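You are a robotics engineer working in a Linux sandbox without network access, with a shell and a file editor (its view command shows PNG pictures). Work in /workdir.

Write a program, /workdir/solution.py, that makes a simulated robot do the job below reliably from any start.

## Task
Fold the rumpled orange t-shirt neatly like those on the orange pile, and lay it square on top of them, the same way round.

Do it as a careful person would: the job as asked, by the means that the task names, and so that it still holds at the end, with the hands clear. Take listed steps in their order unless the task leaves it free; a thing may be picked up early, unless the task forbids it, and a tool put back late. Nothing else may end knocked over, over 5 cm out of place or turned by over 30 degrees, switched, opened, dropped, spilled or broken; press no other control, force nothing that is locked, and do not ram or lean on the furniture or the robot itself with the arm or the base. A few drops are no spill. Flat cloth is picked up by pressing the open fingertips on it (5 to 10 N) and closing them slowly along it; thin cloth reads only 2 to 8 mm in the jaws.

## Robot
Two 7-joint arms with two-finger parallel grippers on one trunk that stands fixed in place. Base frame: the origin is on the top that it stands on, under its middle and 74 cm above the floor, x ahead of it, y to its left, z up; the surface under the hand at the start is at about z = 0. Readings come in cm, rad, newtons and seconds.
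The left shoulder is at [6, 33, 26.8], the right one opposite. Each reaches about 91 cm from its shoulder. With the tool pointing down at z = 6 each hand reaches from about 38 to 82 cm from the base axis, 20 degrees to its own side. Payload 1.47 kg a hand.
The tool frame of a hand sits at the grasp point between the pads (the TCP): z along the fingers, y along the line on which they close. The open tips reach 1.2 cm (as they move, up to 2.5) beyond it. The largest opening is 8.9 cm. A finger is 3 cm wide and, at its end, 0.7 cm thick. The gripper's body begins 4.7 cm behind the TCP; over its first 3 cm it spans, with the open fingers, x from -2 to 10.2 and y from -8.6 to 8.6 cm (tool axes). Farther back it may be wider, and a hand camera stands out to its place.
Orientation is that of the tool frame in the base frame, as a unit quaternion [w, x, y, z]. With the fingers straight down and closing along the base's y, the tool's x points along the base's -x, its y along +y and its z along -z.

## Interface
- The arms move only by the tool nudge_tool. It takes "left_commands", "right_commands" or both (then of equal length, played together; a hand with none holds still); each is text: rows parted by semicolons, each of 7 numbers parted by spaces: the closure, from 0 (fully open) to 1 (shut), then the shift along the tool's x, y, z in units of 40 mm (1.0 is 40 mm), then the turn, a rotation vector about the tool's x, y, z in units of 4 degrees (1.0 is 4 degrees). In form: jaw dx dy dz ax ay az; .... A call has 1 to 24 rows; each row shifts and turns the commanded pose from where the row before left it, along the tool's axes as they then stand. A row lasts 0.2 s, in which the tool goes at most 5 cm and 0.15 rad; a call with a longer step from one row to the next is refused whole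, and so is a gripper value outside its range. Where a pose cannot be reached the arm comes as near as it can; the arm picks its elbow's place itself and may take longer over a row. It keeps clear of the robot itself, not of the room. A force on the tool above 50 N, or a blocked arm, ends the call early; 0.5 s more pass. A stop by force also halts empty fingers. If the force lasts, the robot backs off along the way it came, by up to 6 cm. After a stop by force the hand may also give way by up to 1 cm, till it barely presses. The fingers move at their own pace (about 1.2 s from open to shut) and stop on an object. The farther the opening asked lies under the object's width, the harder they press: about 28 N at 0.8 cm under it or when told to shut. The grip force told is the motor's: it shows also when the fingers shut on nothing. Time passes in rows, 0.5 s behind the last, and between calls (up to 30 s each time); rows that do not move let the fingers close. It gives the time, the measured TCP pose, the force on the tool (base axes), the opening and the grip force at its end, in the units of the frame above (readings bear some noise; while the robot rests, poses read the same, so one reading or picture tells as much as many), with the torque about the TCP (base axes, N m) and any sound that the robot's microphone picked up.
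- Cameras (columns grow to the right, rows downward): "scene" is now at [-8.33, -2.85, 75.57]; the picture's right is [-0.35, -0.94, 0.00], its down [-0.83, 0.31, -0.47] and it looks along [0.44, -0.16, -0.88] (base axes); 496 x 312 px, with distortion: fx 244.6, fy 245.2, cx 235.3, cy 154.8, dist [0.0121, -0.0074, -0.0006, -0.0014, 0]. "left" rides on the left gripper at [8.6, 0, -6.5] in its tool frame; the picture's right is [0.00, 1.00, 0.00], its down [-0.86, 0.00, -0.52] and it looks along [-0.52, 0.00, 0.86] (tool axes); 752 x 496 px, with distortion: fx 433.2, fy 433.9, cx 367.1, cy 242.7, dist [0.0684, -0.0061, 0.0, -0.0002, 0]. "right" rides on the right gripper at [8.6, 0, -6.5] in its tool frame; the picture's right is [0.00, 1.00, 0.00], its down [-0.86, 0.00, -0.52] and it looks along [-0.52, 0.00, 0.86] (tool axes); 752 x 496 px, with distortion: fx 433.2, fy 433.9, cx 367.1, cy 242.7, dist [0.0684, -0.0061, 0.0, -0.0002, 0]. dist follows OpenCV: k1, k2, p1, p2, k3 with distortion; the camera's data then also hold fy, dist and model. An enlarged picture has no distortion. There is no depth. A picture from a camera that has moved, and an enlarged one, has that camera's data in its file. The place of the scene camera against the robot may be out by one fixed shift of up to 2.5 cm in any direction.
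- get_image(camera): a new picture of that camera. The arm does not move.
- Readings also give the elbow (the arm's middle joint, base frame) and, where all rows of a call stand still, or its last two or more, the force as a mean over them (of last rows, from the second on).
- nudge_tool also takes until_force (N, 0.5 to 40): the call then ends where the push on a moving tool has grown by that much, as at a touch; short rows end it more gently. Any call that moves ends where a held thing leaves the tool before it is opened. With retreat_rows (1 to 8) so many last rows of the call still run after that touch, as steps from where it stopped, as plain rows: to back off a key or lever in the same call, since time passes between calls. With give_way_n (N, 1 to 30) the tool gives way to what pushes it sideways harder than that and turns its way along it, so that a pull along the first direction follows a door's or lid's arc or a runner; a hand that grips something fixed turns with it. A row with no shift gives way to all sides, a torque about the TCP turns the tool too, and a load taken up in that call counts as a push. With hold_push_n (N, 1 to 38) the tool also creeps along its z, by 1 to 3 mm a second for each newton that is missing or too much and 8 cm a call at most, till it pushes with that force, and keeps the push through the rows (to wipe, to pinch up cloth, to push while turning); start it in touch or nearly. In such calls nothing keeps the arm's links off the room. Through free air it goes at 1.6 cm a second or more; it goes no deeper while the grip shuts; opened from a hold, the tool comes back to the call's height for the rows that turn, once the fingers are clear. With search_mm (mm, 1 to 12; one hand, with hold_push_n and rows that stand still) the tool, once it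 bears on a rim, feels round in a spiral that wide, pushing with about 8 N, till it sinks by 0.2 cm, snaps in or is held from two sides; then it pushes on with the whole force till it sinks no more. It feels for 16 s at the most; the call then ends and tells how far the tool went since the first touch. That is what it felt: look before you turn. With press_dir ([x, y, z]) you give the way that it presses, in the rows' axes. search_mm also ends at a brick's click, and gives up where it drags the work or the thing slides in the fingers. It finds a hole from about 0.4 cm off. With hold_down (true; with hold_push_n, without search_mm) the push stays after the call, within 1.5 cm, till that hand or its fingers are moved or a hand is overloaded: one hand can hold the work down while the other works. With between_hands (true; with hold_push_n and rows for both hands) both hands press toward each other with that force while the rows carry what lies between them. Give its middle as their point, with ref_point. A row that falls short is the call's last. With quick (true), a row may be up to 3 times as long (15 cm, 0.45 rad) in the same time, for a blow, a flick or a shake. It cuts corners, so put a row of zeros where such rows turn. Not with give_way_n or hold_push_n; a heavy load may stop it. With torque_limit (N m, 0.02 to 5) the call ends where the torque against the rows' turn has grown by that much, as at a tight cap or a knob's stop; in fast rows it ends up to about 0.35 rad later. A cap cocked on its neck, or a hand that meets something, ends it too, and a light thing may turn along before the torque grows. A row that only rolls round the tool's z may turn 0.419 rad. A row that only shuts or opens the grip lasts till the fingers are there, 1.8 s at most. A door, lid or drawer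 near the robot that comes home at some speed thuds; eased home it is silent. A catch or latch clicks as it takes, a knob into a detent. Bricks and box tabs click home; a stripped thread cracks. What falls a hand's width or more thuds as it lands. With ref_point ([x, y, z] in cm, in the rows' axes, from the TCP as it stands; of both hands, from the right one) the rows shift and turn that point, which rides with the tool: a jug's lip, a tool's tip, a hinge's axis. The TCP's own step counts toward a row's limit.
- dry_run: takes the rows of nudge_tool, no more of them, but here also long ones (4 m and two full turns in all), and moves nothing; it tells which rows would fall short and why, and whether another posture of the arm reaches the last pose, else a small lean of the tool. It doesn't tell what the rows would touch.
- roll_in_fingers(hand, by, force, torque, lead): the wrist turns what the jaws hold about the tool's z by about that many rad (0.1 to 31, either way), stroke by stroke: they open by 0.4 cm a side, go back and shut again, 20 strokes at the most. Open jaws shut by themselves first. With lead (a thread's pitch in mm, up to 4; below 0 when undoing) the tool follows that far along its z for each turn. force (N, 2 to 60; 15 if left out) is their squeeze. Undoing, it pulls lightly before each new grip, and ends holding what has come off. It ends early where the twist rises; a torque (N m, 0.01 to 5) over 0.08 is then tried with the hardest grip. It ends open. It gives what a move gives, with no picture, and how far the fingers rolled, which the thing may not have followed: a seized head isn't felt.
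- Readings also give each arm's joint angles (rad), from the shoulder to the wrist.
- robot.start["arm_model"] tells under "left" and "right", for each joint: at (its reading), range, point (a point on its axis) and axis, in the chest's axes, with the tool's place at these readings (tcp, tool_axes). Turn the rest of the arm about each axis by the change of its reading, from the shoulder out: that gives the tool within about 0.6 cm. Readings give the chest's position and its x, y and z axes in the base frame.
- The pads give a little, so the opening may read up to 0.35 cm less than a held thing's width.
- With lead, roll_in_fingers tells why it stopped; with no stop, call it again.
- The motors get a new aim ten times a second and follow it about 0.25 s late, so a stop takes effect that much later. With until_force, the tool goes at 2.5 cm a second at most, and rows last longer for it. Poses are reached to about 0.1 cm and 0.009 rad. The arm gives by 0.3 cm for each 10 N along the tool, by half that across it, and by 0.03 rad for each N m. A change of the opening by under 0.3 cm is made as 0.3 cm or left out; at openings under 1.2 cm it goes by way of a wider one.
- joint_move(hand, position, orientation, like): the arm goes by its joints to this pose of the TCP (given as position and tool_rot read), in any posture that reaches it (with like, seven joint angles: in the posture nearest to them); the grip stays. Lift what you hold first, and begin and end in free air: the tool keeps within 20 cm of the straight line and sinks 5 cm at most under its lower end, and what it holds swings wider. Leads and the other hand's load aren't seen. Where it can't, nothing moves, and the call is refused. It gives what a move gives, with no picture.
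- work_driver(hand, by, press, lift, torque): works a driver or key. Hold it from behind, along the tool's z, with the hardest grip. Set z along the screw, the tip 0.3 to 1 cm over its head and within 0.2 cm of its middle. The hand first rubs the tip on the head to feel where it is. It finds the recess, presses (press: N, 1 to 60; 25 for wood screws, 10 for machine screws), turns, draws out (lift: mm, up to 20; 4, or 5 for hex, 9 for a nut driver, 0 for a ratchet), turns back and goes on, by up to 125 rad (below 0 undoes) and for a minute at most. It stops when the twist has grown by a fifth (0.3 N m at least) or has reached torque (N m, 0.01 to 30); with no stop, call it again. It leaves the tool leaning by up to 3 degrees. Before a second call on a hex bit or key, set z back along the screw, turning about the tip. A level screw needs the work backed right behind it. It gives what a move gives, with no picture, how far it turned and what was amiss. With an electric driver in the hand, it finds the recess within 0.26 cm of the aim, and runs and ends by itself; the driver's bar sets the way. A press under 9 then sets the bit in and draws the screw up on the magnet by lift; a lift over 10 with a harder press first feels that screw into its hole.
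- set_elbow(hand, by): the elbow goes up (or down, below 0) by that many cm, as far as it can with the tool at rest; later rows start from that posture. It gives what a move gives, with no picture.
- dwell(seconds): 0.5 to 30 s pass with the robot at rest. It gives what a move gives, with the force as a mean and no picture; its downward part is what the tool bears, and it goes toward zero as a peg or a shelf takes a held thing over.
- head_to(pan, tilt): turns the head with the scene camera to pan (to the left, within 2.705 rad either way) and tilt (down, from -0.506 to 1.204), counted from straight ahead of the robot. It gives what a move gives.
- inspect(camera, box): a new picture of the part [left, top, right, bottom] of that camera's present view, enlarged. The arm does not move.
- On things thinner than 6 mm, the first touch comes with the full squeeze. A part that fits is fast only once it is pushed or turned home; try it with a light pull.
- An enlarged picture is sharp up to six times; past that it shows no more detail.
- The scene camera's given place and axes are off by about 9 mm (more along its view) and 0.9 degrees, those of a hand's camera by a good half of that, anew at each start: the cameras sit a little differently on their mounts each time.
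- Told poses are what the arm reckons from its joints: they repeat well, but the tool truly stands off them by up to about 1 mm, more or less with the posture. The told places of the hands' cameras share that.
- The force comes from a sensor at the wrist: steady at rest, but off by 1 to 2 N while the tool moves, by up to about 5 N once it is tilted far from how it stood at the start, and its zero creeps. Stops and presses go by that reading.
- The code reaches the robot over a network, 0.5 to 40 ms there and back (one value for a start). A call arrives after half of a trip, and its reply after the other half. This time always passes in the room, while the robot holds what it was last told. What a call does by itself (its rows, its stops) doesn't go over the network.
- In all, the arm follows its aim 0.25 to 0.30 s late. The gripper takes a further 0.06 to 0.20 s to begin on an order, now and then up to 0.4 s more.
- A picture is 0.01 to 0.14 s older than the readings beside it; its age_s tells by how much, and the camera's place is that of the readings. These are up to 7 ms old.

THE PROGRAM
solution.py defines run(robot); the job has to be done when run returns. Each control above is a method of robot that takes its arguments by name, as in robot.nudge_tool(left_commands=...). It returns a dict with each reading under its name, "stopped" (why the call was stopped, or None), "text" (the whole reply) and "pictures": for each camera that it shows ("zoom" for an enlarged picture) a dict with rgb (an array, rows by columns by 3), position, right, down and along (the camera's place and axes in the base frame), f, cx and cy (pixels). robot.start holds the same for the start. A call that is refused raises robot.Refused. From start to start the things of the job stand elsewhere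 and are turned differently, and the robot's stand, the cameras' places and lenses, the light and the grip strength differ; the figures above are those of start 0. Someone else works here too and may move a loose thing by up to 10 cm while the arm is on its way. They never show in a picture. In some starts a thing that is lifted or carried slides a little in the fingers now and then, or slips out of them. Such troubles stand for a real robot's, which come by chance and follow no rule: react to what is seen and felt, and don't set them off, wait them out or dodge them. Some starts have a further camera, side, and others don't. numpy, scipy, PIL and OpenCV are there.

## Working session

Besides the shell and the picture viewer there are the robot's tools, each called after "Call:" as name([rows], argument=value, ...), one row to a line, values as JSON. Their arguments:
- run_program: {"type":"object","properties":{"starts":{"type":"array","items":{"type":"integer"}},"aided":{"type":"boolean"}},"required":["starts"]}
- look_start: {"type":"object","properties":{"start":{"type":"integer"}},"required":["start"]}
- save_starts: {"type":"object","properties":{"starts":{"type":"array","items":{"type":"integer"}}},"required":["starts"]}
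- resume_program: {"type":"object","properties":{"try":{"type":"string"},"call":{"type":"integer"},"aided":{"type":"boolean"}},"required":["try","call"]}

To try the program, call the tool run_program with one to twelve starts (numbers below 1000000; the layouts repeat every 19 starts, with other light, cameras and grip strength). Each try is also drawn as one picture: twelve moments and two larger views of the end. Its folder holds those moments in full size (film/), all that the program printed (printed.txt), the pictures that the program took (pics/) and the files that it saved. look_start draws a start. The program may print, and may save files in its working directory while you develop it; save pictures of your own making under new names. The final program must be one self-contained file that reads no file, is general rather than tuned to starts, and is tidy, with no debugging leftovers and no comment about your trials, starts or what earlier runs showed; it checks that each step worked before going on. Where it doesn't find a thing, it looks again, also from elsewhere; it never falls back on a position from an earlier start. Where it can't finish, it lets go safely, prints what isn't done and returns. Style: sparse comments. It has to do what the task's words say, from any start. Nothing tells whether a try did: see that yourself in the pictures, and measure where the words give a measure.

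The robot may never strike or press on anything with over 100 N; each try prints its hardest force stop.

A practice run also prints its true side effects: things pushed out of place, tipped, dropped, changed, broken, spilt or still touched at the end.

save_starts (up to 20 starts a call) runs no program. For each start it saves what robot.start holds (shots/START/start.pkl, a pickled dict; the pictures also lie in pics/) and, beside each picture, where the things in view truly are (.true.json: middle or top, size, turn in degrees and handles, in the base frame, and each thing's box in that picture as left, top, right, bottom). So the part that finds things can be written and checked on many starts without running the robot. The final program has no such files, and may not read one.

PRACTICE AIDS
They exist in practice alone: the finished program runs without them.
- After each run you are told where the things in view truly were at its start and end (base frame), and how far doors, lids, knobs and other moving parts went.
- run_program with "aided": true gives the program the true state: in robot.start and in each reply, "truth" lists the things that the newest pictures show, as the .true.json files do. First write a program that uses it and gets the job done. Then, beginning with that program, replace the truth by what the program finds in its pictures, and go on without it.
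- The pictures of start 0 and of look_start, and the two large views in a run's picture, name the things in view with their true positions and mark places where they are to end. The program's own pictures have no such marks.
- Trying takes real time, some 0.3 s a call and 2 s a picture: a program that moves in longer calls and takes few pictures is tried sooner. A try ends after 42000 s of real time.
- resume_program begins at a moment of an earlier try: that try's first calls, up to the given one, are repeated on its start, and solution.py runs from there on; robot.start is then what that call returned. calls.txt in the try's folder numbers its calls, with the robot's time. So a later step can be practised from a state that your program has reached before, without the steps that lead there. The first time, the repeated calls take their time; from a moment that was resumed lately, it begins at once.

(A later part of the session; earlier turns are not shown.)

```bash
cd /workdir; cat src/a_motion.py; cat src/b_vision.py
```

```text
"""Spread a rumpled t-shirt, fold it like those on the pile and lay it on them. Lengths in cm, angles in degrees."""
from contextlib import suppress
from itertools import combinations

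import cv2
import numpy as np
from scipy.optimize import least_squares
from scipy.spatial.transform import Rotation as Rot

HANDS = ("left", "right")
OTHER = {"left": "right", "right": "left"}
SIGN = {"left": 1, "right": -1}
BASE = {"left": np.array([6.0, 33.0]), "right": np.array([6.0, -33.0])}
USUAL_BEARING = {"left": 25, "right": 5}
DOWN = np.diag([-1.0, 1.0, -1.0])
SPAN = 8.88
TIP = 2.43
LEANS = np.arange(-60, 80, 0.25)


class Setback(Exception):
    """A step did not work; the job goes on from a fresh look."""


class Missed(Setback):
    """A pinch took no cloth; the shirt lies as before."""


class Blocked(Setback):
    """An arm was stopped on its way."""


class Lost(Setback):
    """The shirt has to be looked for on the pile."""


class GiveUp(Exception):
    """The job cannot be finished."""


def unit(v):
    v = np.asarray(v, float)
    return v / (np.linalg.norm(v) + 1e-9)


def heading(v):
    return float(np.degrees(np.arctan2(v[1], v[0])))


def way(angle):
    return np.array([np.cos(np.radians(angle)), np.sin(np.radians(angle))])


def across(v):
    return np.array([-v[1], v[0]])


def wrap(angle):
    return (angle + 180) % 360 - 180


def dist(a, b):
    return float(np.hypot(a[0] - b[0], a[1] - b[1]))


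def pose(xy, z, yaw, lean=(0, 0), gap=SPAN):
    """Place of the shut fingertips, yaw (180: camera ahead), lean of the fingers toward x and y, opening."""
    return np.array([xy[0], xy[1], z, yaw, lean[0], lean[1], gap], float)


def change(p, xy=None, z=None, yaw=None, lean=None, gap=None):
    p = p.copy()
    for part, value in ((slice(0, 2), xy), (2, z), (3, yaw), (slice(4, 6), lean), (6, gap)):
        if value is not None:
            p[part] = value
    return p


def leaning(lean):
    return Rot.from_rotvec([lean[1], -lean[0], 0], degrees=True)


def axes(p):
    return (leaning(p[4:6]) * Rot.from_euler("z", p[3], degrees=True)).as_matrix() @ DOWN


def bearing(hand, xy):
    return heading(np.asarray(xy[:2]) - BASE[hand])


def in_reach(hand, p):
    """The pose with its lean changed as little as the arm's reach demands; the wrist must stay bent."""
    out = unit(p[:2] - BASE[hand])
    s, c = np.sin(np.radians(LEANS)), np.cos(np.radians(LEANS))
    far, high = dist(p, BASE[hand]) - 29.3 * s - 7.6 * c, p[2] + 29.3 * c - 7.6 * s - 26.8
    span = np.hypot(far, high)
    forearm = np.degrees(np.arccos(np.minimum((span ** 2 + 347) / (70.2 * span), 1)) - np.arctan2(high, far)) + 12.75
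    miss = np.maximum(span - 63.4, 0) + np.maximum(15.8 - far, 0) + 0.1 * np.maximum(LEANS + forearm - 75, 0)
    want = p[4:6] @ out
    best = LEANS[np.argmin(miss * 100 + np.abs(LEANS - want))]
    return change(p, lean=p[4:6] + out * (best - want))


def resting(p, height):
    """The pose lowered till its lower fingertip is at this height."""
    R = axes(p)
    back = TIP - np.interp(p[6], [0, 2.7, 4.5, 6.5, SPAN], [2.43, 2.5, 2.36, 2.0, 1.22])
    return change(p, z=height + back * R[2, 2] + abs(R[2, 1]) * (p[6] / 2 + 0.6) + abs(R[2, 0]))


class Arms:
    def __init__(self, robot):
        self.robot = robot
        self.state = dict(robot.start)
        self.at = {h: self.measured(h, SPAN if self.width(h) > 3 else 0) for h in HANDS}

    def __getitem__(self, hand):
        return self.at[hand]

    def width(self, hand):
        return self.state[hand + "_gripper_width"]

    def force(self, hand):
        return np.array(self.state[hand + "_wrist_force"], float)

    def holds(self, hand):
        return bool(self.at[hand][6] == 0 and 0.08 < self.width(hand) < 3)

    def tool(self, hand):
        w, x, y, z = self.state[hand + "_tool_rot"]
        return np.array(self.state[hand + "_position"], float), Rot.from_quat([x, y, z, w]).as_matrix()

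    def measured(self, hand, gap, near=None):
        tcp, R = self.tool(hand)
        tip = tcp + TIP * R[:, 2]
        lean = unit(R[:2, 2]) * np.degrees(np.arccos(np.clip(-R[2, 2], -1, 1)))
        yaw = heading(-leaning(lean).inv().apply(R[:, 0]))
        if near is None:
            near = bearing(hand, tip) + 180 + SIGN[hand] * np.degrees(self.state[hand + "_joint angles"][6])
        return pose(tip, tip[2], near + wrap(yaw - near), lean, gap)

    def rows(self, hand, poses):
        tcp, R = self.tool(hand)
        rows = []
        for p in poses:
            S = axes(p)
            goal = p[:3] - TIP * S[:, 2]
            row = np.clip(1 - p[6] / SPAN, 0, 1), *(R.T @ (goal - tcp) / 4), *(Rot.from_matrix(R.T @ S).as_rotvec(degrees=True) / 4)
            rows.append(" ".join("%.4f" % v for v in row))
            tcp, R = goal, S
        return "; ".join(rows)

    def plan(self, goals, step, turn):
        """One pose a row, from where the hands are through their goals, leg by leg together."""
        now = {h: self.at[h] for h in goals}
        paths = {h: [] for h in goals}
        for leg in range(max(map(len, goals.values()))):
            then = {h: in_reach(h, g[min(leg, len(g) - 1)]) for h, g in goals.items()}
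            fine, cost = {}, np.zeros(12)
            for h in goals:
                fine[h] = np.array([now[h]] + [in_reach(h, p) for p in np.linspace(now[h], then[h], 13)[1:]])
                R = Rot.from_matrix([axes(p) for p in fine[h]])
                shifts = np.linalg.norm(np.diff(fine[h][:, :3] - R.apply([0, 0, TIP]), axis=0), axis=1)
                cost = np.max([cost, shifts / step, (R[:-1].inv() * R[1:]).magnitude() / turn], axis=0)
            total = np.r_[0, np.cumsum(cost + 1e-4)]
            marks = np.linspace(0, total[-1], int(np.ceil(total[-1])) + 1)[1:]
            for h in goals:
                paths[h] += list(np.stack([np.interp(marks, total, column) for column in fine[h].T], 1))
            now = then
        return paths

    def go(self, goals, step=4.6):
        """Moves through the poses given for each hand, `step` cm a row. Returns why it was stopped, if it was."""
        goals = {h: g if isinstance(g, list) else [g] for h, g in goals.items()}
        quick = step > 4.8
        options = {"quick": True} if quick else {}
        paths = self.plan(goals, step, 0.3 if quick else 0.138)
        while True:
            left = len(next(iter(paths.values())))
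            size = -(-left // -(-left // 24))
            commands = {h + "_commands": self.rows(h, path[:size]) for h, path in paths.items()}
            self.state.update(self.robot.nudge_tool(**commands, **options))
            for h, path in paths.items():
                self.at[h] = self.measured(h, path[size - 1][6], path[size - 1][3])
            if self.state["stopped"] or size == left:
                return self.state["stopped"]
            paths = self.plan({h: path[size:] for h, path in paths.items()}, *((14, 0.43) if quick else (4.95, 0.148)))

    def picture(self, hand):
        self.state.update(self.robot.get_image(camera=hand))
        return self.state["pictures"][hand]

    def fingers(self, hand):
        tcp, R = self.tool(hand)
        half = self.width(hand) / 2
        tip = 1.6 if half > 4 else 2.8
        shape = np.array([(x, y, z) for x in (-1.8, 1.8) for y, z in ((half - 0.3, tip), (half + 1.2, tip), (half - 0.3, -4), (half + 2.6, -4))])
        return [tcp + shape * [1, side, 1] @ R.T for side in (1, -1)]

    def body(self, hand):
        tcp, R = self.tool(hand)
        return tcp + np.array([(x, y, z) for x in (-5, 11.5) for y in (-5.5, 5.5) for z in (-4.5, -26)]) @ R.T

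    def twisted(self, hand, usual=0):
        """Whether the upper arm has turned away from its usual angle. The right elbow has the least room."""
        twist = np.degrees(self.state[hand + "_joint angles"][2])
        return abs(twist - usual) > 16 or hand == "right" and (twist > 20 or self.state["right_elbow"][1] < -38.5)

    def raise_elbow(self, hand):
        for _ in range(2):
            if self.twisted(hand):
                with suppress(self.robot.Refused):
                    self.state.update(self.robot.set_elbow(hand=hand, by=15))

    def settle(self, hand, goal):
        """Goes by the joints to a pose in free air, if the hand is not there or its arm is twisted."""
        p = in_reach(hand, goal)
        R = axes(p)
        tcp, (x, y, z, w) = p[:3] - TIP * R[:, 2], Rot.from_matrix(R).as_quat().tolist()
        inward = -SIGN[hand] * bearing(hand, tcp - 27 * R[:, 2])
        twist = (inward - USUAL_BEARING[hand]) / 2
        if not self.twisted(hand, twist) and np.linalg.norm(self.at[hand][:3] - p[:3]) < 3:
            return
        like = np.radians([inward - twist, -20, twist, 100, 0, 85, inward + SIGN[hand] * (p[3] - 180)])
        try:
            self.state.update(self.robot.joint_move(hand=hand, position=tcp.tolist(), orientation=[w, x, y, z], like=like.tolist()))
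        except self.robot.Refused:
            self.raise_elbow(hand)
        self.at[hand] = self.measured(hand, self.at[hand][6])


CELL = 0.2
CORNER = np.array([-2.0, -66.0])
GRID = CORNER + CELL * np.indices((390, 640)).transpose(1, 2, 0)

# Half of the flat shirt's outline, across and up from the middle of its hem.
HEM, ARMPIT, CUFF, SLEEVE, SHOULDER, NECK = np.array([(16.1, 0), (16.2, 24.6), (19.8, 24.0), (24.8, 32.5), (15.0, 37.3), (4.8, 41.4)])
HEM_PART = np.array([(-HEM[0], 10), -HEM, HEM, (HEM[0], 10)])
CORNER_PART = np.array([(7, 0), HEM, (HEM[0], 12)])
SLEEVE_PART = np.array([ARMPIT - [0, 3], ARMPIT, CUFF, SLEEVE, SHOULDER])
SIDE_PART = np.array([(2, 0), HEM, ARMPIT - [0, 2]])


class Frame:
    """A place on the table: v runs toward the collar, u to the right of that."""

    def __init__(self, origin, angle):
        self.origin, self.angle = np.array(origin, float), wrap(angle)
        self.up, self.side = way(angle), way(angle - 90)

    def __call__(self, uv):
        return self.origin + np.asarray(uv, float) @ [self.side, self.up]

    def local(self, xy):
        return (np.asarray(xy) - self.origin) @ np.transpose([self.side, self.up])


def project(pic, points):
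    q = (points - pic["position"]) @ np.transpose([pic["right"], pic["down"], pic["along"]])
    depth = np.maximum(q[..., 2], 0.5)
    x, y = np.clip(q[..., 0] / depth, -1.5, 1.5), np.clip(q[..., 1] / depth, -1.5, 1.5)
    k1, k2, p1, p2, k3 = pic.get("dist", np.zeros(5))
    r2 = x * x + y * y
    radial = 1 + r2 * (k1 + r2 * (k2 + r2 * k3))
    u = pic["f"] * (x * radial + 2 * p1 * x * y + p2 * (r2 + 2 * x * x)) + pic["cx"]
    v = pic.get("fy", pic["f"]) * (y * radial + p1 * (r2 + 2 * y * y) + 2 * p2 * x * y) + pic["cy"]
    return np.stack([u, v], -1)


def remounted(pic, error):
    """The picture with its camera shifted and turned in its own axes."""
    R = np.array([pic["right"], pic["down"], pic["along"]])
    right, down, along = Rot.from_rotvec(error[3:], degrees=True).as_matrix() @ R
    return {**pic, "position": pic["position"] + error[:3] @ R, "right": right, "down": down, "along": along}


def features(pic):
    """The sight lines of a picture's features in the camera's axes, and what the features look like."""
    points, looks = cv2.SIFT_create(1500, contrastThreshold=0.02).detectAndCompute(cv2.cvtColor(pic["rgb"], cv2.COLOR_RGB2GRAY), None)
    if len(points) < 2:
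        return None, None
    lens = np.array([[pic["f"], 0, pic["cx"]], [0, pic.get("fy", pic["f"]), pic["cy"]], [0, 0, 1]])
    flat = cv2.undistortPoints(np.array([[p.pt] for p in points]), lens, np.array(pic.get("dist", np.zeros(5)), float))[:, 0]
    return np.c_[flat, np.ones(len(flat))], looks


def crossing(first, second, errors):
    """By how many pixels pairs of sight lines miss each other, and how far away. Each side is (hand, picture, lines)."""
    origins, ways = [], []
    for hand, pic, lines in (first, second):
        pic = remounted(pic, errors[hand])
        lines = lines @ [pic["right"], pic["down"], pic["along"]]
        origins.append(pic["position"])
        ways.append(lines / np.linalg.norm(lines, axis=1, keepdims=True))
    base, normal = origins[1] - origins[0], np.cross(*ways)
    size = np.linalg.norm(normal, axis=1) + 1e-9
    ranges = [(np.cross(base, w) * normal).sum(1) / size ** 2 for w in ways]
    return normal @ base / size / np.hypot(*ranges) * pic["f"], np.minimum(*ranges)


def mounting_errors(shots):
    """How each hand's camera sits off its told place, from what several (hand, picture) shots have in common."""
    errors = {h: np.zeros(6) for h in HANDS}
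    seen = [(hand, pic, *features(pic)) for hand, pic in shots]
    pairs = []
    for a, b in combinations([s for s in seen if s[2] is not None], 2):
        matches = [(m.queryIdx, m.trainIdx) for m, rival in cv2.BFMatcher().knnMatch(a[3], b[3], k=2) if m.distance < 0.75 * rival.distance]
        if len(matches) > 4 and np.linalg.norm(a[1]["position"] - b[1]["position"]) > 4:
            i, j = np.transpose(matches)
            miss, far = crossing((*a[:2], a[2][i]), (*b[:2], b[2][j]), errors)
            good = (np.abs(miss) < 14) & (far > 20) & (far < 250)
            if good.sum() > 4:
                pairs.append(((*a[:2], a[2][i[good]]), (*b[:2], b[2][j[good]])))

    def misses(x):
        return np.concatenate([crossing(*pair, dict(zip(HANDS, x.reshape(2, 6))))[0] for pair in pairs] + [0.3 * x])

    return dict(zip(HANDS, least_squares(misses, np.zeros(12), loss="cauchy", f_scale=0.5).x.reshape(2, 6)))


def level_of(pics, middle):
    """The height at which two pictures agree best on the patch around a place."""
    patch = middle + np.mgrid[-7:7:0.15, -7:7:0.15].T

    def agreement(z):
        points = np.dstack([patch, np.full(patch.shape[:2], z)])
        looks = [cv2.remap(p["rgb"][..., 2].astype(np.float32), project(p, points).astype(np.float32), None, cv2.INTER_LINEAR) for p in pics]
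        return np.nan_to_num(np.corrcoef(looks[0].ravel(), looks[1].ravel())[0, 1])

    best, level = max((agreement(z), z) for z in np.arange(1, 16, 0.1))
    return level if best > 0.6 else None


def disc(radius):
    return cv2.getStructuringElement(cv2.MORPH_ELLIPSE, (2 * round(radius / CELL) + 1,) * 2)


def grown(mask, radius):
    return (cv2.dilate if radius > 0 else cv2.erode)(mask.astype(np.uint8), disc(abs(radius))) > 0


def area(mask):
    return mask.sum() * CELL ** 2


def sample(field, points):
    cells = ((points - CORNER) / CELL).astype(np.float32).reshape(1, -1, 2)
    return cv2.remap(field.astype(np.float32), cells[..., 1], cells[..., 0], cv2.INTER_LINEAR, borderMode=cv2.BORDER_REPLICATE)[0]


def block(frame, half, top):
    return np.array([[*frame(half * [u, v]), z] for u in (-1, 1) for v in (-1, 1) for z in (0, top)])


class View:
    """A picture redrawn as a map of the level z; `screens` are convex bodies that hide what is behind them."""

    def __init__(self, pic, z=0.5, screens=()):
        pixels = project(pic, np.dstack([GRID, np.full(GRID.shape[:2], z)])).astype(np.float32)
        clear = np.pad(np.ones(np.subtract(pic["rgb"].shape[:2], 4), np.uint8), 2)
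        for body in screens:
            cv2.fillConvexPoly(clear, cv2.convexHull(project(pic, body).astype(np.int32)), 0)
        self.seen = cv2.remap(clear, pixels, None, cv2.INTER_NEAREST) > 0
        rgb = cv2.remap(cv2.GaussianBlur(pic["rgb"].astype(np.float32), (0, 0), 0.7), pixels, None, cv2.INTER_LINEAR) + 1
        plain = self.seen & (np.ptp(rgb, axis=2) < 0.3 * rgb.max(2)) & (rgb.max(2) > 50)
        if plain.any():
            grey = np.median(rgb[plain], axis=0)
            rgb *= grey.mean() / grey
        self.light = rgb.mean(2)
        red, green, blue = rgb.transpose(2, 0, 1)
        orange = self.seen & (red - blue > 0.36 * red + 3) & (red > 1.15 * green) & (green > 0.9 * blue)
        self.orange = grown(grown(orange, -0.4), 0.4)

    def blobs(self, gap=0.4):
        """The patches of orange cloth, print included, largest first."""
        closed = grown(grown(self.orange, gap), -gap).astype(np.uint8)
        rims = sorted(cv2.findContours(closed, cv2.RETR_EXTERNAL, cv2.CHAIN_APPROX_NONE)[0], key=cv2.contourArea, reverse=True)
        return [cv2.fillPoly(np.zeros_like(closed), [rim], 1) > 0 for rim in rims if cv2.contourArea(rim) * CELL ** 2 > 25]

    def print_on(self, blob):
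        return grown(blob, -0.6) & self.seen & ~self.orange & (self.light > 0.9 * np.median(self.light[blob]))

    def folded_shirt(self):
        """The most rectangular patch with a print on it."""
        found = [b for b in self.blobs() if area(b) > 200 and area(self.print_on(b)) > 15 and rectangle(b)[2] > 0.78]
        return max(found, key=lambda b: rectangle(b)[2], default=None)

    def table_edge(self):
        """How far ahead the smooth top gives way to the floor."""
        light = cv2.GaussianBlur(np.log(self.light), (0, 0), 2, sigmaY=0.7)
        rough = np.abs(light - cv2.GaussianBlur(light, (1, 9), 0))
        bare = grown(self.seen, -1.4) & ~grown(self.orange, 3) & (np.abs(GRID[..., 1] + 5) < 38)
        rows = np.array([np.log(np.median(r[b]) + 1e-4) if b.sum() > 50 else np.nan for r, b in zip(rough, bare)])
        steps = np.array([rows[i:i + 15].mean() - rows[i - 15:i].mean() if GRID[i, 0, 0] > 35 else 0 for i in range(len(rows) - 15)])
        best = np.argmax(np.nan_to_num(steps))
        return float(GRID[best, 0, 0] + 1.2) if steps[best] > 0.5 else None


def rectangle(blob):
    """The middle and heading of the long axis, the size, and how well the patch fills it."""
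    middle, size, angle = cv2.minAreaRect(GRID[blob].astype(np.float32))
    frame = Frame(middle, angle if size[0] > size[1] else angle + 90)
    return frame, np.sort(size), area(blob) / np.prod(np.add(size, CELL))


def collar_first(view, blob, frame, size):
    """The frame turned toward the end of a folded shirt that shows the collar's seams."""
    seams = np.hypot(*np.gradient(cv2.GaussianBlur(np.log(view.light), (0, 0), 0.8)))
    u, v = frame.local(GRID).transpose(2, 0, 1)
    cloth = grown(blob, -1.0) & ~grown(view.print_on(blob), 1.0) & (np.abs(u) < 0.3 * size[0])
    ends = [np.mean(seams[cloth & (sign * v > 0.25 * size[1])]) for sign in (1, -1)]
    return Frame(frame.origin, frame.angle + 180 * (ends[1] > ends[0]))


def locate(mask, points, angle):
    """The frame, turned little from this angle, that lays the (u, v) points best on the mask, and the share that hit it."""
    field, fits = cv2.GaussianBlur(mask.astype(np.float32), (0, 0), 1), []
    for turned in angle + np.arange(-30, 31, 1.5):
        stencil = np.zeros((161, 161), np.float32)
        np.add.at(stencil, tuple((Frame((0, 0), turned)(points) / CELL + 80).round().astype(int).clip(0, 160).T), 1 / len(points))
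        hits = cv2.filter2D(field, -1, stencil, borderType=cv2.BORDER_CONSTANT)
        fits.append((hits.max(), turned, np.unravel_index(hits.argmax(), hits.shape)))
    share, turned, cell = max(fits)
    return Frame(GRID[cell], turned), share


def spaced(line):
    """Points along a counter-clockwise line, and the outward normal at each."""
    counts = [(a, b, max(1, round(dist(a, b) / 0.8))) for a, b in zip(line, line[1:])]
    return (np.vstack([np.linspace(a, b, 2 * n + 1)[1::2] for a, b, n in counts]),
            np.vstack([np.tile(-across(unit(b - a)), (n, 1)) for a, b, n in counts]))


class Shape:
    """The shirt's patch on the table, of which only the `known` part shows."""

    def __init__(self, cloth, known):
        self.cloth, self.points = cloth, GRID[cloth]
        inside = cv2.distanceTransform((cloth | ~known).astype(np.uint8), cv2.DIST_L2, 5)
        outside = cv2.distanceTransform((~cloth).astype(np.uint8), cv2.DIST_L2, 5)
        self.beyond = (outside - inside + np.where(cloth, 0.5, -0.5)) * CELL
        self.sure = grown(known, -0.6).astype(np.float32)

    def tip(self, direction):
        """The end of the cloth in a direction, and the way in which that corner points."""
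        reach = self.points @ direction
        end = self.points[reach > reach.max() - 0.35].mean(0)
        end = self.points[np.argmin(np.linalg.norm(self.points - end, axis=1))]
        return end, unit(end - self.points[np.linalg.norm(self.points - end, axis=1) < 4.5].mean(0))

    def tips(self, toward, bluntest=1.0):
        """The corners in plain view; first those that stick far out, are sharp and point `toward` a heading."""
        body = GRID[grown(grown(self.cloth, 3), -3)]
        middle, scale = body.mean(0), np.linalg.inv(np.linalg.cholesky(np.cov(body.T)))
        rated, found = [], []
        for end, outward in (self.tip(way(angle)) for angle in range(0, 360, 10)):
            blunt = area(np.linalg.norm(body - end, axis=1) < 5) / (np.pi * 5 ** 2)
            if blunt < bluntest and sample(self.sure, end + outward)[0] > 0.5:
                rated.append((np.linalg.norm(scale @ (end - middle)) - 5 * blunt + 0.6 * outward @ way(toward), end, outward))
        for _, end, outward in sorted(rated, key=lambda r: -r[0]):
            if all(dist(end, other) > 5 for other, _ in found):
                found.append((end, outward))
        return found

    def find(self, line, corner, toward, angle):
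        """Lays a stretch of the flat shirt's outline on the rim, its `corner` near the cloth's end `toward` a heading.

        Returns the shirt's frame, whose angle is about the one given, and the mean miss."""
        rim, normals = spaced(line)

        def frame(x):
            return Frame(x[:2] - Frame((0, 0), x[2])(corner), x[2])

        def gaps(x):
            return np.where(sample(self.sure, frame(x)(rim)) > 0.5, sample(self.beyond, frame(x)(rim)), 0.4)

        def slopes(x):
            return np.transpose([(gaps(x + d) - gaps(x - d)).clip(-0.6, 0.6) / (2 * d.max()) for d in np.diag([0.2, 0.2, 0.8])])

        def miss(x):
            facing = sample(self.beyond, frame(x)(rim - 0.8 * normals)) < gaps(x) - 0.45
            return np.where(sample(self.sure, frame(x)(rim)) > 0.5, np.where(facing, np.minimum(np.abs(gaps(x)), 1.5), 1.5), 0.4).mean()

        start, play = np.r_[self.tip(way(toward))[0], angle], np.array([4, 4, 42])
        fits = [least_squares(gaps, start + [0, 0, turn], slopes, (start - play, start + play),
                              loss="cauchy", f_scale=0.4, x_scale=[1, 1, 3], max_nfev=25).x for turn in (-30, -15, 0, 15, 30)]
        best = min(fits, key=miss)
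        return frame(best), miss(best)

    def collar(self, frame):
        """The (u, v) of the collar's near and far point."""
        uv = frame.local(self.points)
        halves = [uv[np.abs(uv[:, 0] - u) < 4.3] for u in (-NECK[0], NECK[0])]
        if not all(map(len, halves)):
            raise Setback("the shirt is out of shape")
        return np.array([p[p[:, 1] > p[:, 1].max() - 0.5].mean(0) for p in halves])

    def extent(self, frame, u=None, v=None):
        """The two ends of the cloth along the line at this u or this v."""
        fixed, at = (0, u) if v is None else (1, v)
        uv = frame.local(self.points)
        line = uv[np.abs(uv[:, fixed] - at) < 1.5, 1 - fixed]
        if not len(line):
            raise Setback("the shirt is out of shape")
        return np.percentile(line, [0.7, 99.3]) + [-0.25, 0.25]
```

```bash
cd /workdir; cut -c1-200 runs/022_start1002/calls.txt | sed -n '25,60p;135,170p'; ls runs/022_start1002/film; cat tmp/true_022.txt; python3 jd.py 022
```

```text
25 24.7 s nudge_tool
26 27.4 s nudge_tool
27 29.5 s nudge_tool
28 30.4 s nudge_tool
29 31.4 s nudge_tool
30 33.4 s nudge_tool
31 36.3 s nudge_tool
32 40.4 s nudge_tool
33 40.5 s get_image
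34 43.2 s nudge_tool
35 44.6 s nudge_tool
36 46.1 s nudge_tool
37 49.2 s nudge_tool
38 53.1 s nudge_tool
39 55.7 s nudge_tool
40 57.5 s nudge_tool
41 57.5 s get_image
42 60.7 s nudge_tool
43 62.7 s nudge_tool
44 62.7 s get_image
45 64.5 s nudge_tool
46 67.2 s nudge_tool
47 68.5 s nudge_tool
48 69.5 s nudge_tool
49 71.0 s nudge_tool
50 74.0 s nudge_tool
51 78.1 s nudge_tool
52 78.1 s get_image
53 80.9 s nudge_tool
54 82.2 s nudge_tool
55 83.7 s nudge_tool
56 86.6 s nudge_tool
57 90.6 s nudge_tool
58 93.1 s nudge_tool
59 95.1 s nudge_tool
60 95.1 s get_image
135 253.9 s nudge_tool
136 257.8 s nudge_tool
137 259.3 s nudge_tool
138 262.4 s nudge_tool
139 262.4 s get_image
140 265.7 s nudge_tool
141 265.7 s get_image
142 268.7 s nudge_tool
143 270.1 s nudge_tool
144 271.0 s nudge_tool
145 272.5 s nudge_tool
146 276.5 s nudge_tool
147 279.2 s nudge_tool
148 282.4 s nudge_tool
149 284.8 s nudge_tool
150 286.2 s joint_move
151 286.2 s get_image
152 288.6 s nudge_tool
00_0s.png
01_16s.png
02_33s.png
03_53s.png
04_74s.png
05_93s.png
06_124s.png
07_153s.png
08_182s.png
09_216s.png
10_254s.png
11_289s.png
1000 31.6 20.3 87 20.9 21.8
1001 32.3 26.1 74 22.2 27.7
1002 28.7 18.8 88 18.6 17.3
1003 35.9 33.6 94 26.6 32.0
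1004 27.5 22.0 69 18.1 24.8
1005 36.8 16.9 110 26.7 12.7
1006 31.8 24.6 123 24.1 19.3
1007 25.0 17.1 84 15.4 19.3
1008 30.0 30.6 118 21.1 25.6
1009 35.3 20.6 107 25.2 16.8
1010 27.2 16.7 91 16.6 14.8
1011 33.7 31.8 103 24.0 28.2
1000 size [19.3 24.2] edges out L R collar fold [-0.3  0.7  0.4  0.8] turn -2 collar off 0.3 fill 0.89
1001 size [20.  23.5] edges out L R collar fold [ 0.8  0.3 -0.   0.8] turn 3 collar off -0.9 fill 0.88
1002 size [20.6 23.2] edges out L R collar fold [1.2 0.3 0.  0.5] turn 5 collar off -1.5 fill 0.88
1003 size [19.2 22.8] edges out L R collar fold [ 0.5 -0.2 -0.9  1. ] turn 4 collar off -0.4 fill 0.88
1004 size [20.8 23. ] edges out L R collar fold [ 1.9  0.  -0.6  0.5] turn 4 collar off 0.3 fill 0.87
1005 size [20.7 23.9] edges out L R collar fold [0.8 0.9 0.5 0.4] turn 3 collar off -0.5 fill 0.86
1006 size [20.7 22.6] edges out L R collar fold [ 0.7  0.8 -0.8  0.4] turn 2 collar off -0.3 fill 0.85
1007 size [21.2 23.4] edges out L R collar fold [ 0.2  1.9 -0.7  0.9] turn 0 collar off 0.1 fill 0.87
1008 size [19.8 23.5] edges out L R collar fold [-0.4  1.   0.1  0.8] turn 4 collar off -0.3 fill 0.85
1009 size [19.6 24.1] edges out L R collar fold [ 1.  -0.2  0.4  0.8] turn 4 collar off 0.1 fill 0.90
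1010 size [21.1 24. ] edges out L R collar fold [1.9 0.2 0.4 0.8] turn 5 collar off -0.7 fill 0.86
1011 size [20.5 23.6] edges out L R collar fold [ 1.1  0.4 -0.   0.8] turn 3 collar off -0.9 fill 0.87
```

View /workdir/runs/022_start1002/film.png

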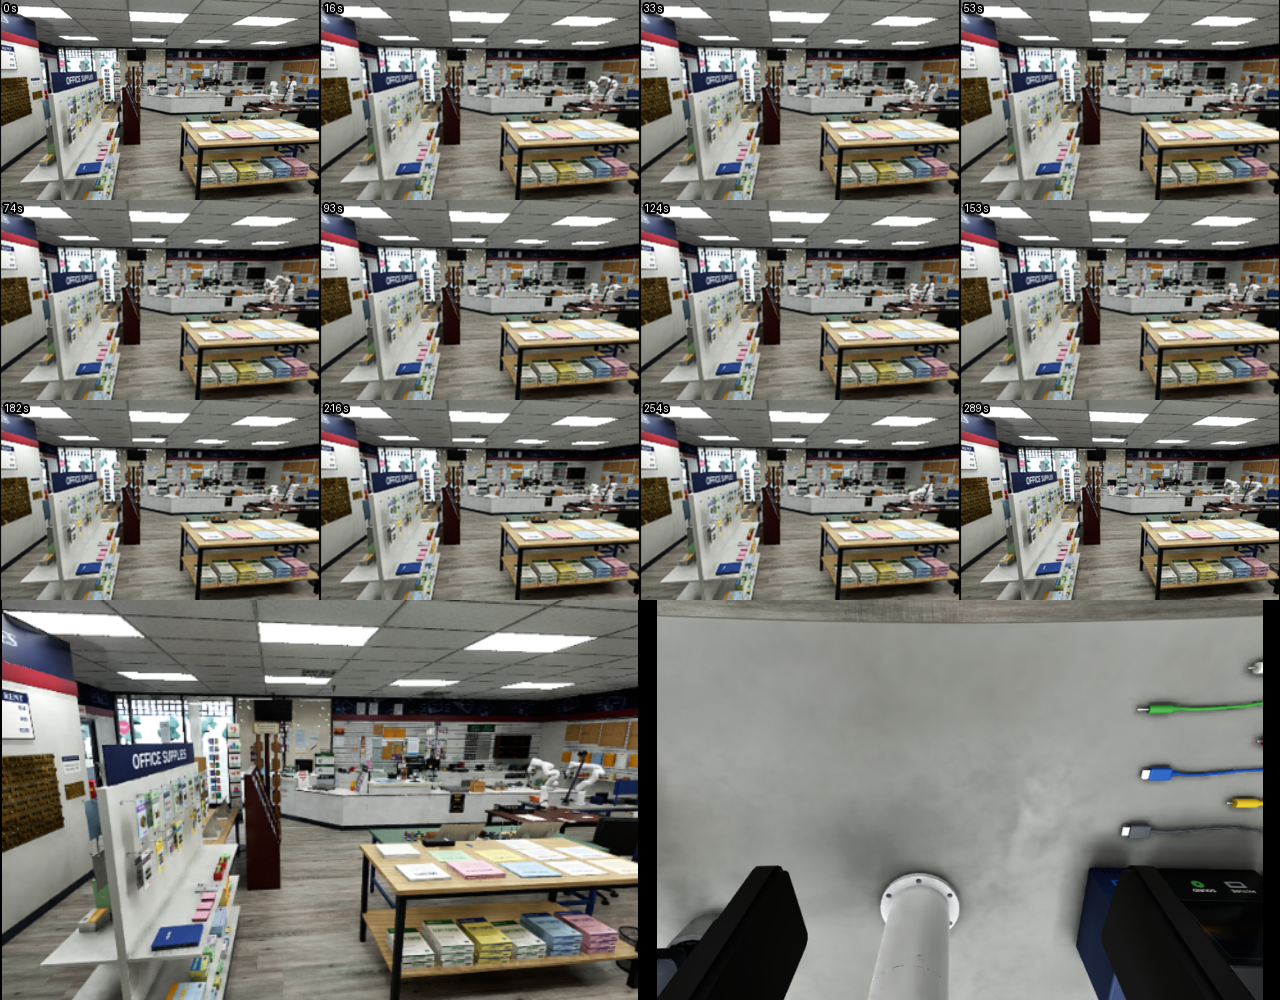

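View /workdir/tmp/m.png

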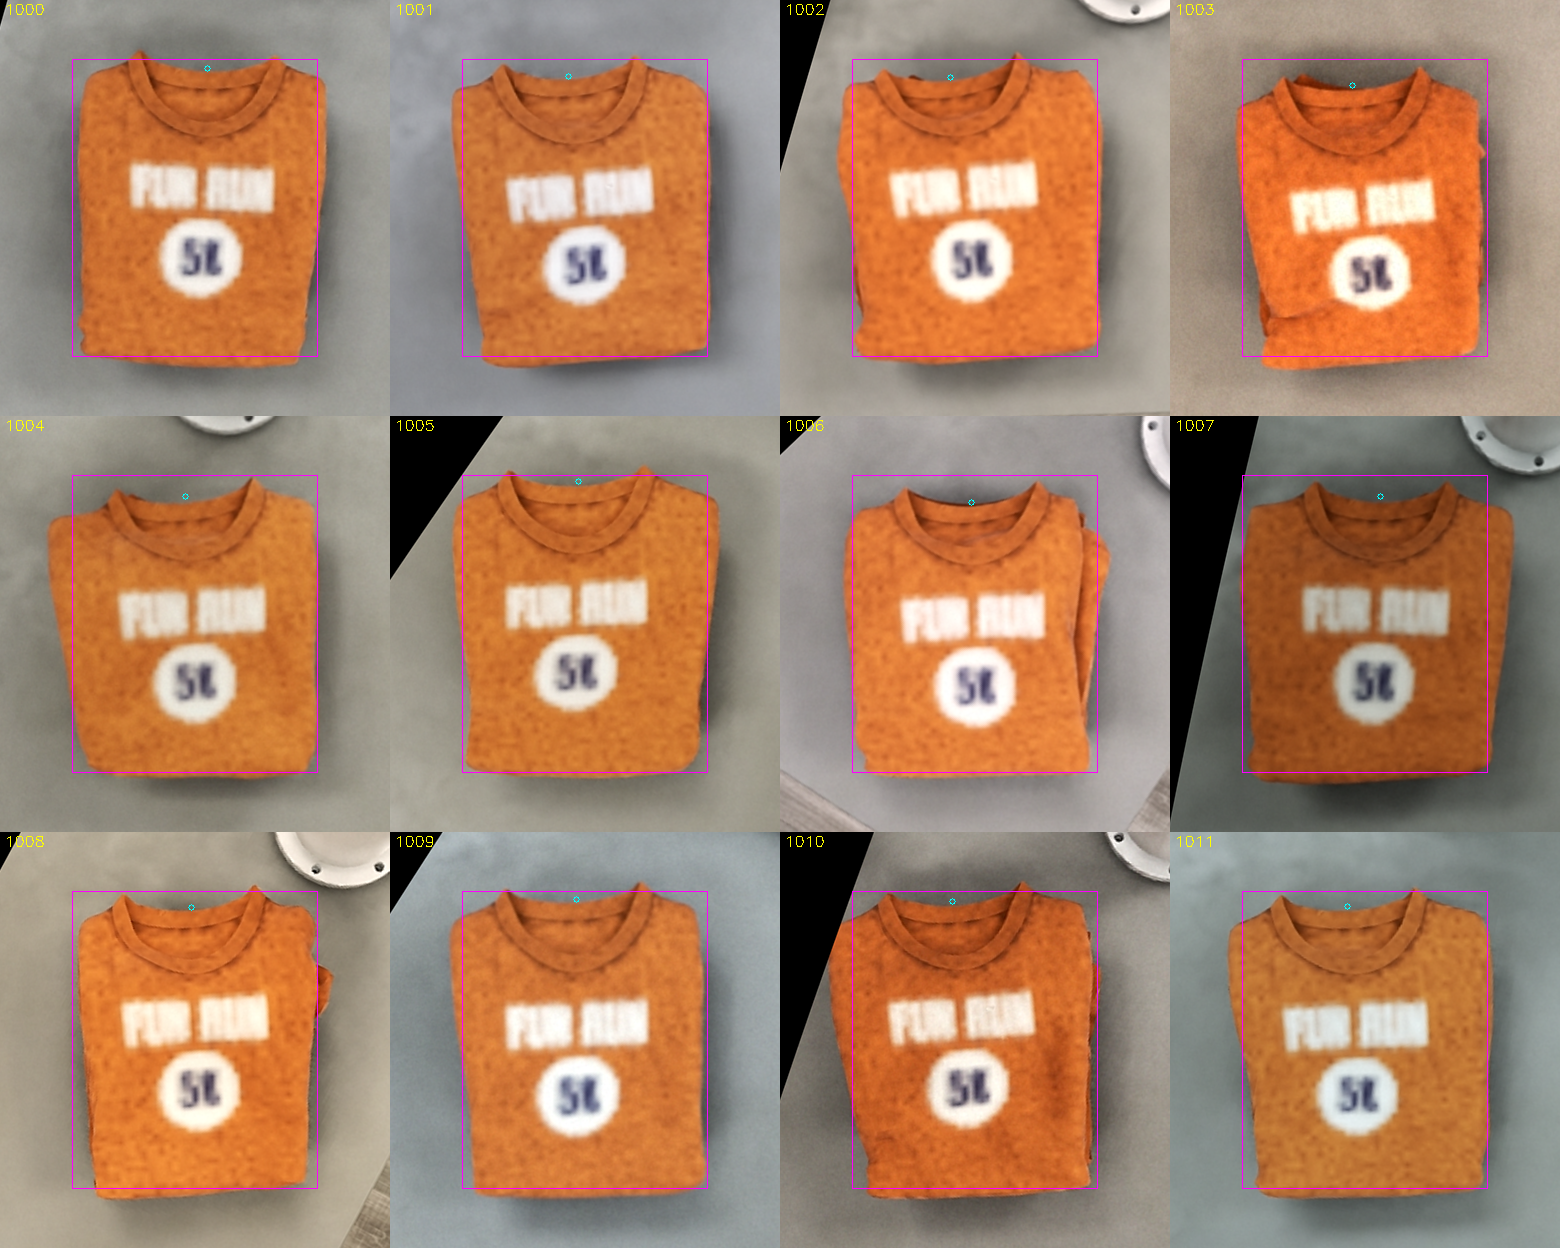

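```bash
cd /workdir; cat src/dev.py; cat sm.sh; cat ep.py | head -40
```

```text
# ---- development only
import pickle, time, traceback
np.set_printoptions(precision=1, suppress=True, linewidth=250)
T0 = time.time(); LIMIT = 9000; EXTRA = False; FORCE = 0; _log = open("log.txt", "w"); _run = run
class TimeUp(Exception): pass
def log(*a): print(*[round(float(x), 2) if isinstance(x, (float, np.floating)) else np.array(x) if isinstance(x, list) else x for x in a], file=_log, flush=True)

class Spy:
    def __init__(s, robot):
        s.r = robot; s.start = robot.start; s.Refused = robot.Refused; s.last = dict(robot.start); s.n = 0; s.stage = ""; s.job = None; s.shirt = None; s.cam = None
        pics = s.start["pictures"]
        if "scene" in pics and "side" not in pics:
            s.cam = ("scene", None); s.call("head_to", pan=-0.1, tilt=1.1)
        for c in ("scene", "side"):
            if c in pics and pics[c]["position"][0] > 300 and pics[c]["position"][1] < 250 and not s.cam:
                uv = project(pics[c], np.array([[x, y, z] for x in (10, 62) for y in (-48, 45) for z in (-12, 58)], float))
                s.cam = (c, [int(v) for v in (*uv.min(0), *uv.max(0))])
    def call(s, name, **k):
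        if time.time() - T0 > LIMIT and s.stage != "end": raise TimeUp()
        try: out = getattr(s.r, name)(**k)
        except s.Refused as e: log("   REFUSED", name, str(e)[:300]); raise
        s.n += 1; s.last.update(out)
        s.shirt = next((t for t in out.get("truth") or [] if t["name"] == "orange t-shirt"), s.shirt)
        if name in ("nudge_tool", "joint_move", "set_elbow"):
            o = s.last; rows = max([v.count(";") + 1 for v in k.values() if isinstance(v, str)], default=0)
            log(f"   #{s.n} {name[:5]}{rows} t={o['t']:.1f} r={time.time() - T0:.0f}", *[f"{h[0]}{np.array(o[h + '_position'])} F{np.array(o[h + '_wrist_force'])} w{o[h + '_gripper_width']} q{np.array(o[h + '_joint angles'])}" for h in HANDS],
                (o["stopped"] or "")[:110], *[l[:200] for l in o["text"].split("\n") if "short" in l or "sound" in l or "thud" in l])
            if name == "nudge_tool" and s.stage not in ("survey", "") and min(o[h + "_gripper_width"] for h in HANDS) < 4: s.shot()
        if name == "get_image" and k["camera"] in HANDS:
            j = s.job; o = s.last
            pickle.dump({"pic": out["pictures"][k["camera"]], "truth": out.get("truth"), "state": {a: v for a, v in o.items() if a not in ("pictures", "truth")}, "hand": k["camera"],
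                         "job": j and {a: v if a != "pile" or v is None else (v.origin, v.angle) for a, v in vars(j).items() if a != "arms"}}, open(f"v{s.n:03d}_{s.stage}.pkl", "wb"))
        return out
    def shot(s):
        if not s.cam: return
        n = s.n
        out = s.call("inspect", camera=s.cam[0], box=s.cam[1]) if s.cam[1] else s.call("get_image", camera=s.cam[0])
        cv2.imwrite(f"s{n:03d}_{s.stage}.jpg", out["pictures"]["zoom" if s.cam[1] else s.cam[0]]["rgb"][:, :, ::-1])
    def __getattr__(s, name): return lambda **k: s.call(name, **k)

def run(robot):
    spy = Spy(robot)
    Job.note = lambda self, *a: log("NOTE", *a)
    def hook(name):
        f = getattr(Job, name)
        def g(self, *a, **k):
            spy.job = self; before, spy.stage = spy.stage, name; r = "FAIL"
            try: r = f(self, *a, **k); return r
            finally:
                t = spy.shirt
                log(f"{name} ->", r if isinstance(r, (str, bool, float, np.bool_)) else "", f"t={spy.last['t']:.0f}", *([f"hem {t['own_corners'][:2]} sleeves {t['own_corners'][2:]} neck {t['neck']} open {t['lies_open']} top {t['top_z']}"] if t and "own_corners" in t else []))
                spy.stage = before
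        setattr(Job, name, g)
    stack = Job.stack
    def forced(self):
        if spy.last["t"] < FORCE: raise Setback("forced redo")
        stack(self)
    Job.stack = forced
    for name in STAGES: hook(name)
    try: _run(spy)
    except TimeUp: log("TIME UP")
    except Exception: log(traceback.format_exc()); print(traceback.format_exc()[-600:])
    spy.stage = "end"
    try:
        j = spy.job
        if not any(j.arms.holds(h) for h in HANDS):
            j.travel({"left": beside(j.pile.origin, 95, 56), "right": change(OVERHEAD, xy=[41, -19])}); j.arms.picture("right"); j.arms.picture("left")
            log("TRUTH", spy.last.get("truth"))
            if EXTRA and spy.shirt and spy.shirt["top_z"] > 7.5 and time.time() - T0 < 5500:
                j.park(**PARK); j.take_off_pile(); spy.stage = "end"; j.look(); log("TRUTH2", spy.last.get("truth"))
    except Exception: log(traceback.format_exc())
STAGES = "draw_in survey take_tip shake_out take_off_pile bring_back lay_by_lowest lay_out lay_by_side fold_near_side fold_far_side fold_hem stack check_pile let_go".split()
#!/bin/bash
r=$1; shift
for s in "$@"; do echo "== $s"; grep -E "NOTE|->|blocked|stopped|REFUSED|Trace|TIME" runs/${r}_start$s/log.txt | grep -v "lay_by_lowest\|survey\|NOTE hem" | sed -E 's/ hem \[.*//; s/ r=.*q\[[^]]*\]//; s/np.float64\(([0-9.]{4})[0-9]*/\1/; s/array//' | cut -c1-150 | tr '\n' '|' | sed 's/NOTE //g; s/ -> *t=/@/g; s/  */ /g'; echo; done
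"""ep.py run starts...: the end picture of the pile, turned upright, with the true rectangle of the pile's top shirt"""
import sys,glob,pickle,cv2,numpy as np,pk,lib
ims=[]; k=11
for s in sys.argv[2:]:
    fs=[f for f in sorted(glob.glob(f'/workdir/runs/{sys.argv[1]}_start{s}/v*_end.pkl')) if pickle.load(open(f,'rb'))['hand']=='left']
    if not fs: continue
    d=pickle.load(open(fs[0],'rb')); j=d['job']; pic=lib.remounted(d['pic'],j['mount']['left'])
    T=d['truth']; t=next(t for t in T if t['name']=='orange t-shirt'); P=[p for p in T if p['name'].startswith('folded') and p['centre'][2]>5]
    F=lib.Frame(P[0]['centre'][:2],P[0]['yaw']+90) if P else lib.Frame(*j['pile'])
    uv=np.stack(np.meshgrid(np.arange(-16,16,1/k),np.arange(16,-16,-1/k)),-1); xy=F(uv.reshape(-1,2)).reshape(uv.shape)
    im=cv2.remap(pic['rgb'][:,:,::-1],lib.project(pic,np.dstack([xy,np.full(xy.shape[:2],7.6)])).astype(np.float32),None,cv2.INTER_CUBIC).copy()
    px=lambda q:(int((q[0]+16)*k),int((16-q[1])*k))
    cv2.rectangle(im,px((-9.45,11.45)),px((9.45,-11.45)),(255,0,255),1); cv2.line(im,px((0,13)),px((0,15)),(255,0,255),1)
    C=F.local(np.array(t['corners'])[:,:2]); n=F.local(t['neck'][:2])
    for q in C: cv2.circle(im,px(q),3,(0,255,0),1)
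    cv2.circle(im,px(n),3,(255,255,0),1); cv2.putText(im,s,(4,14),0,0.5,(0,255,255),1); ims.append(im)
    print(s,'corners',C.round(1).tolist(),'neck',n.round(1),'centre',F.local(t['centre'][:2]).round(1),'top',t['top_z'],'' if P else '(own pile frame)')
pk.grid(ims,5)
```

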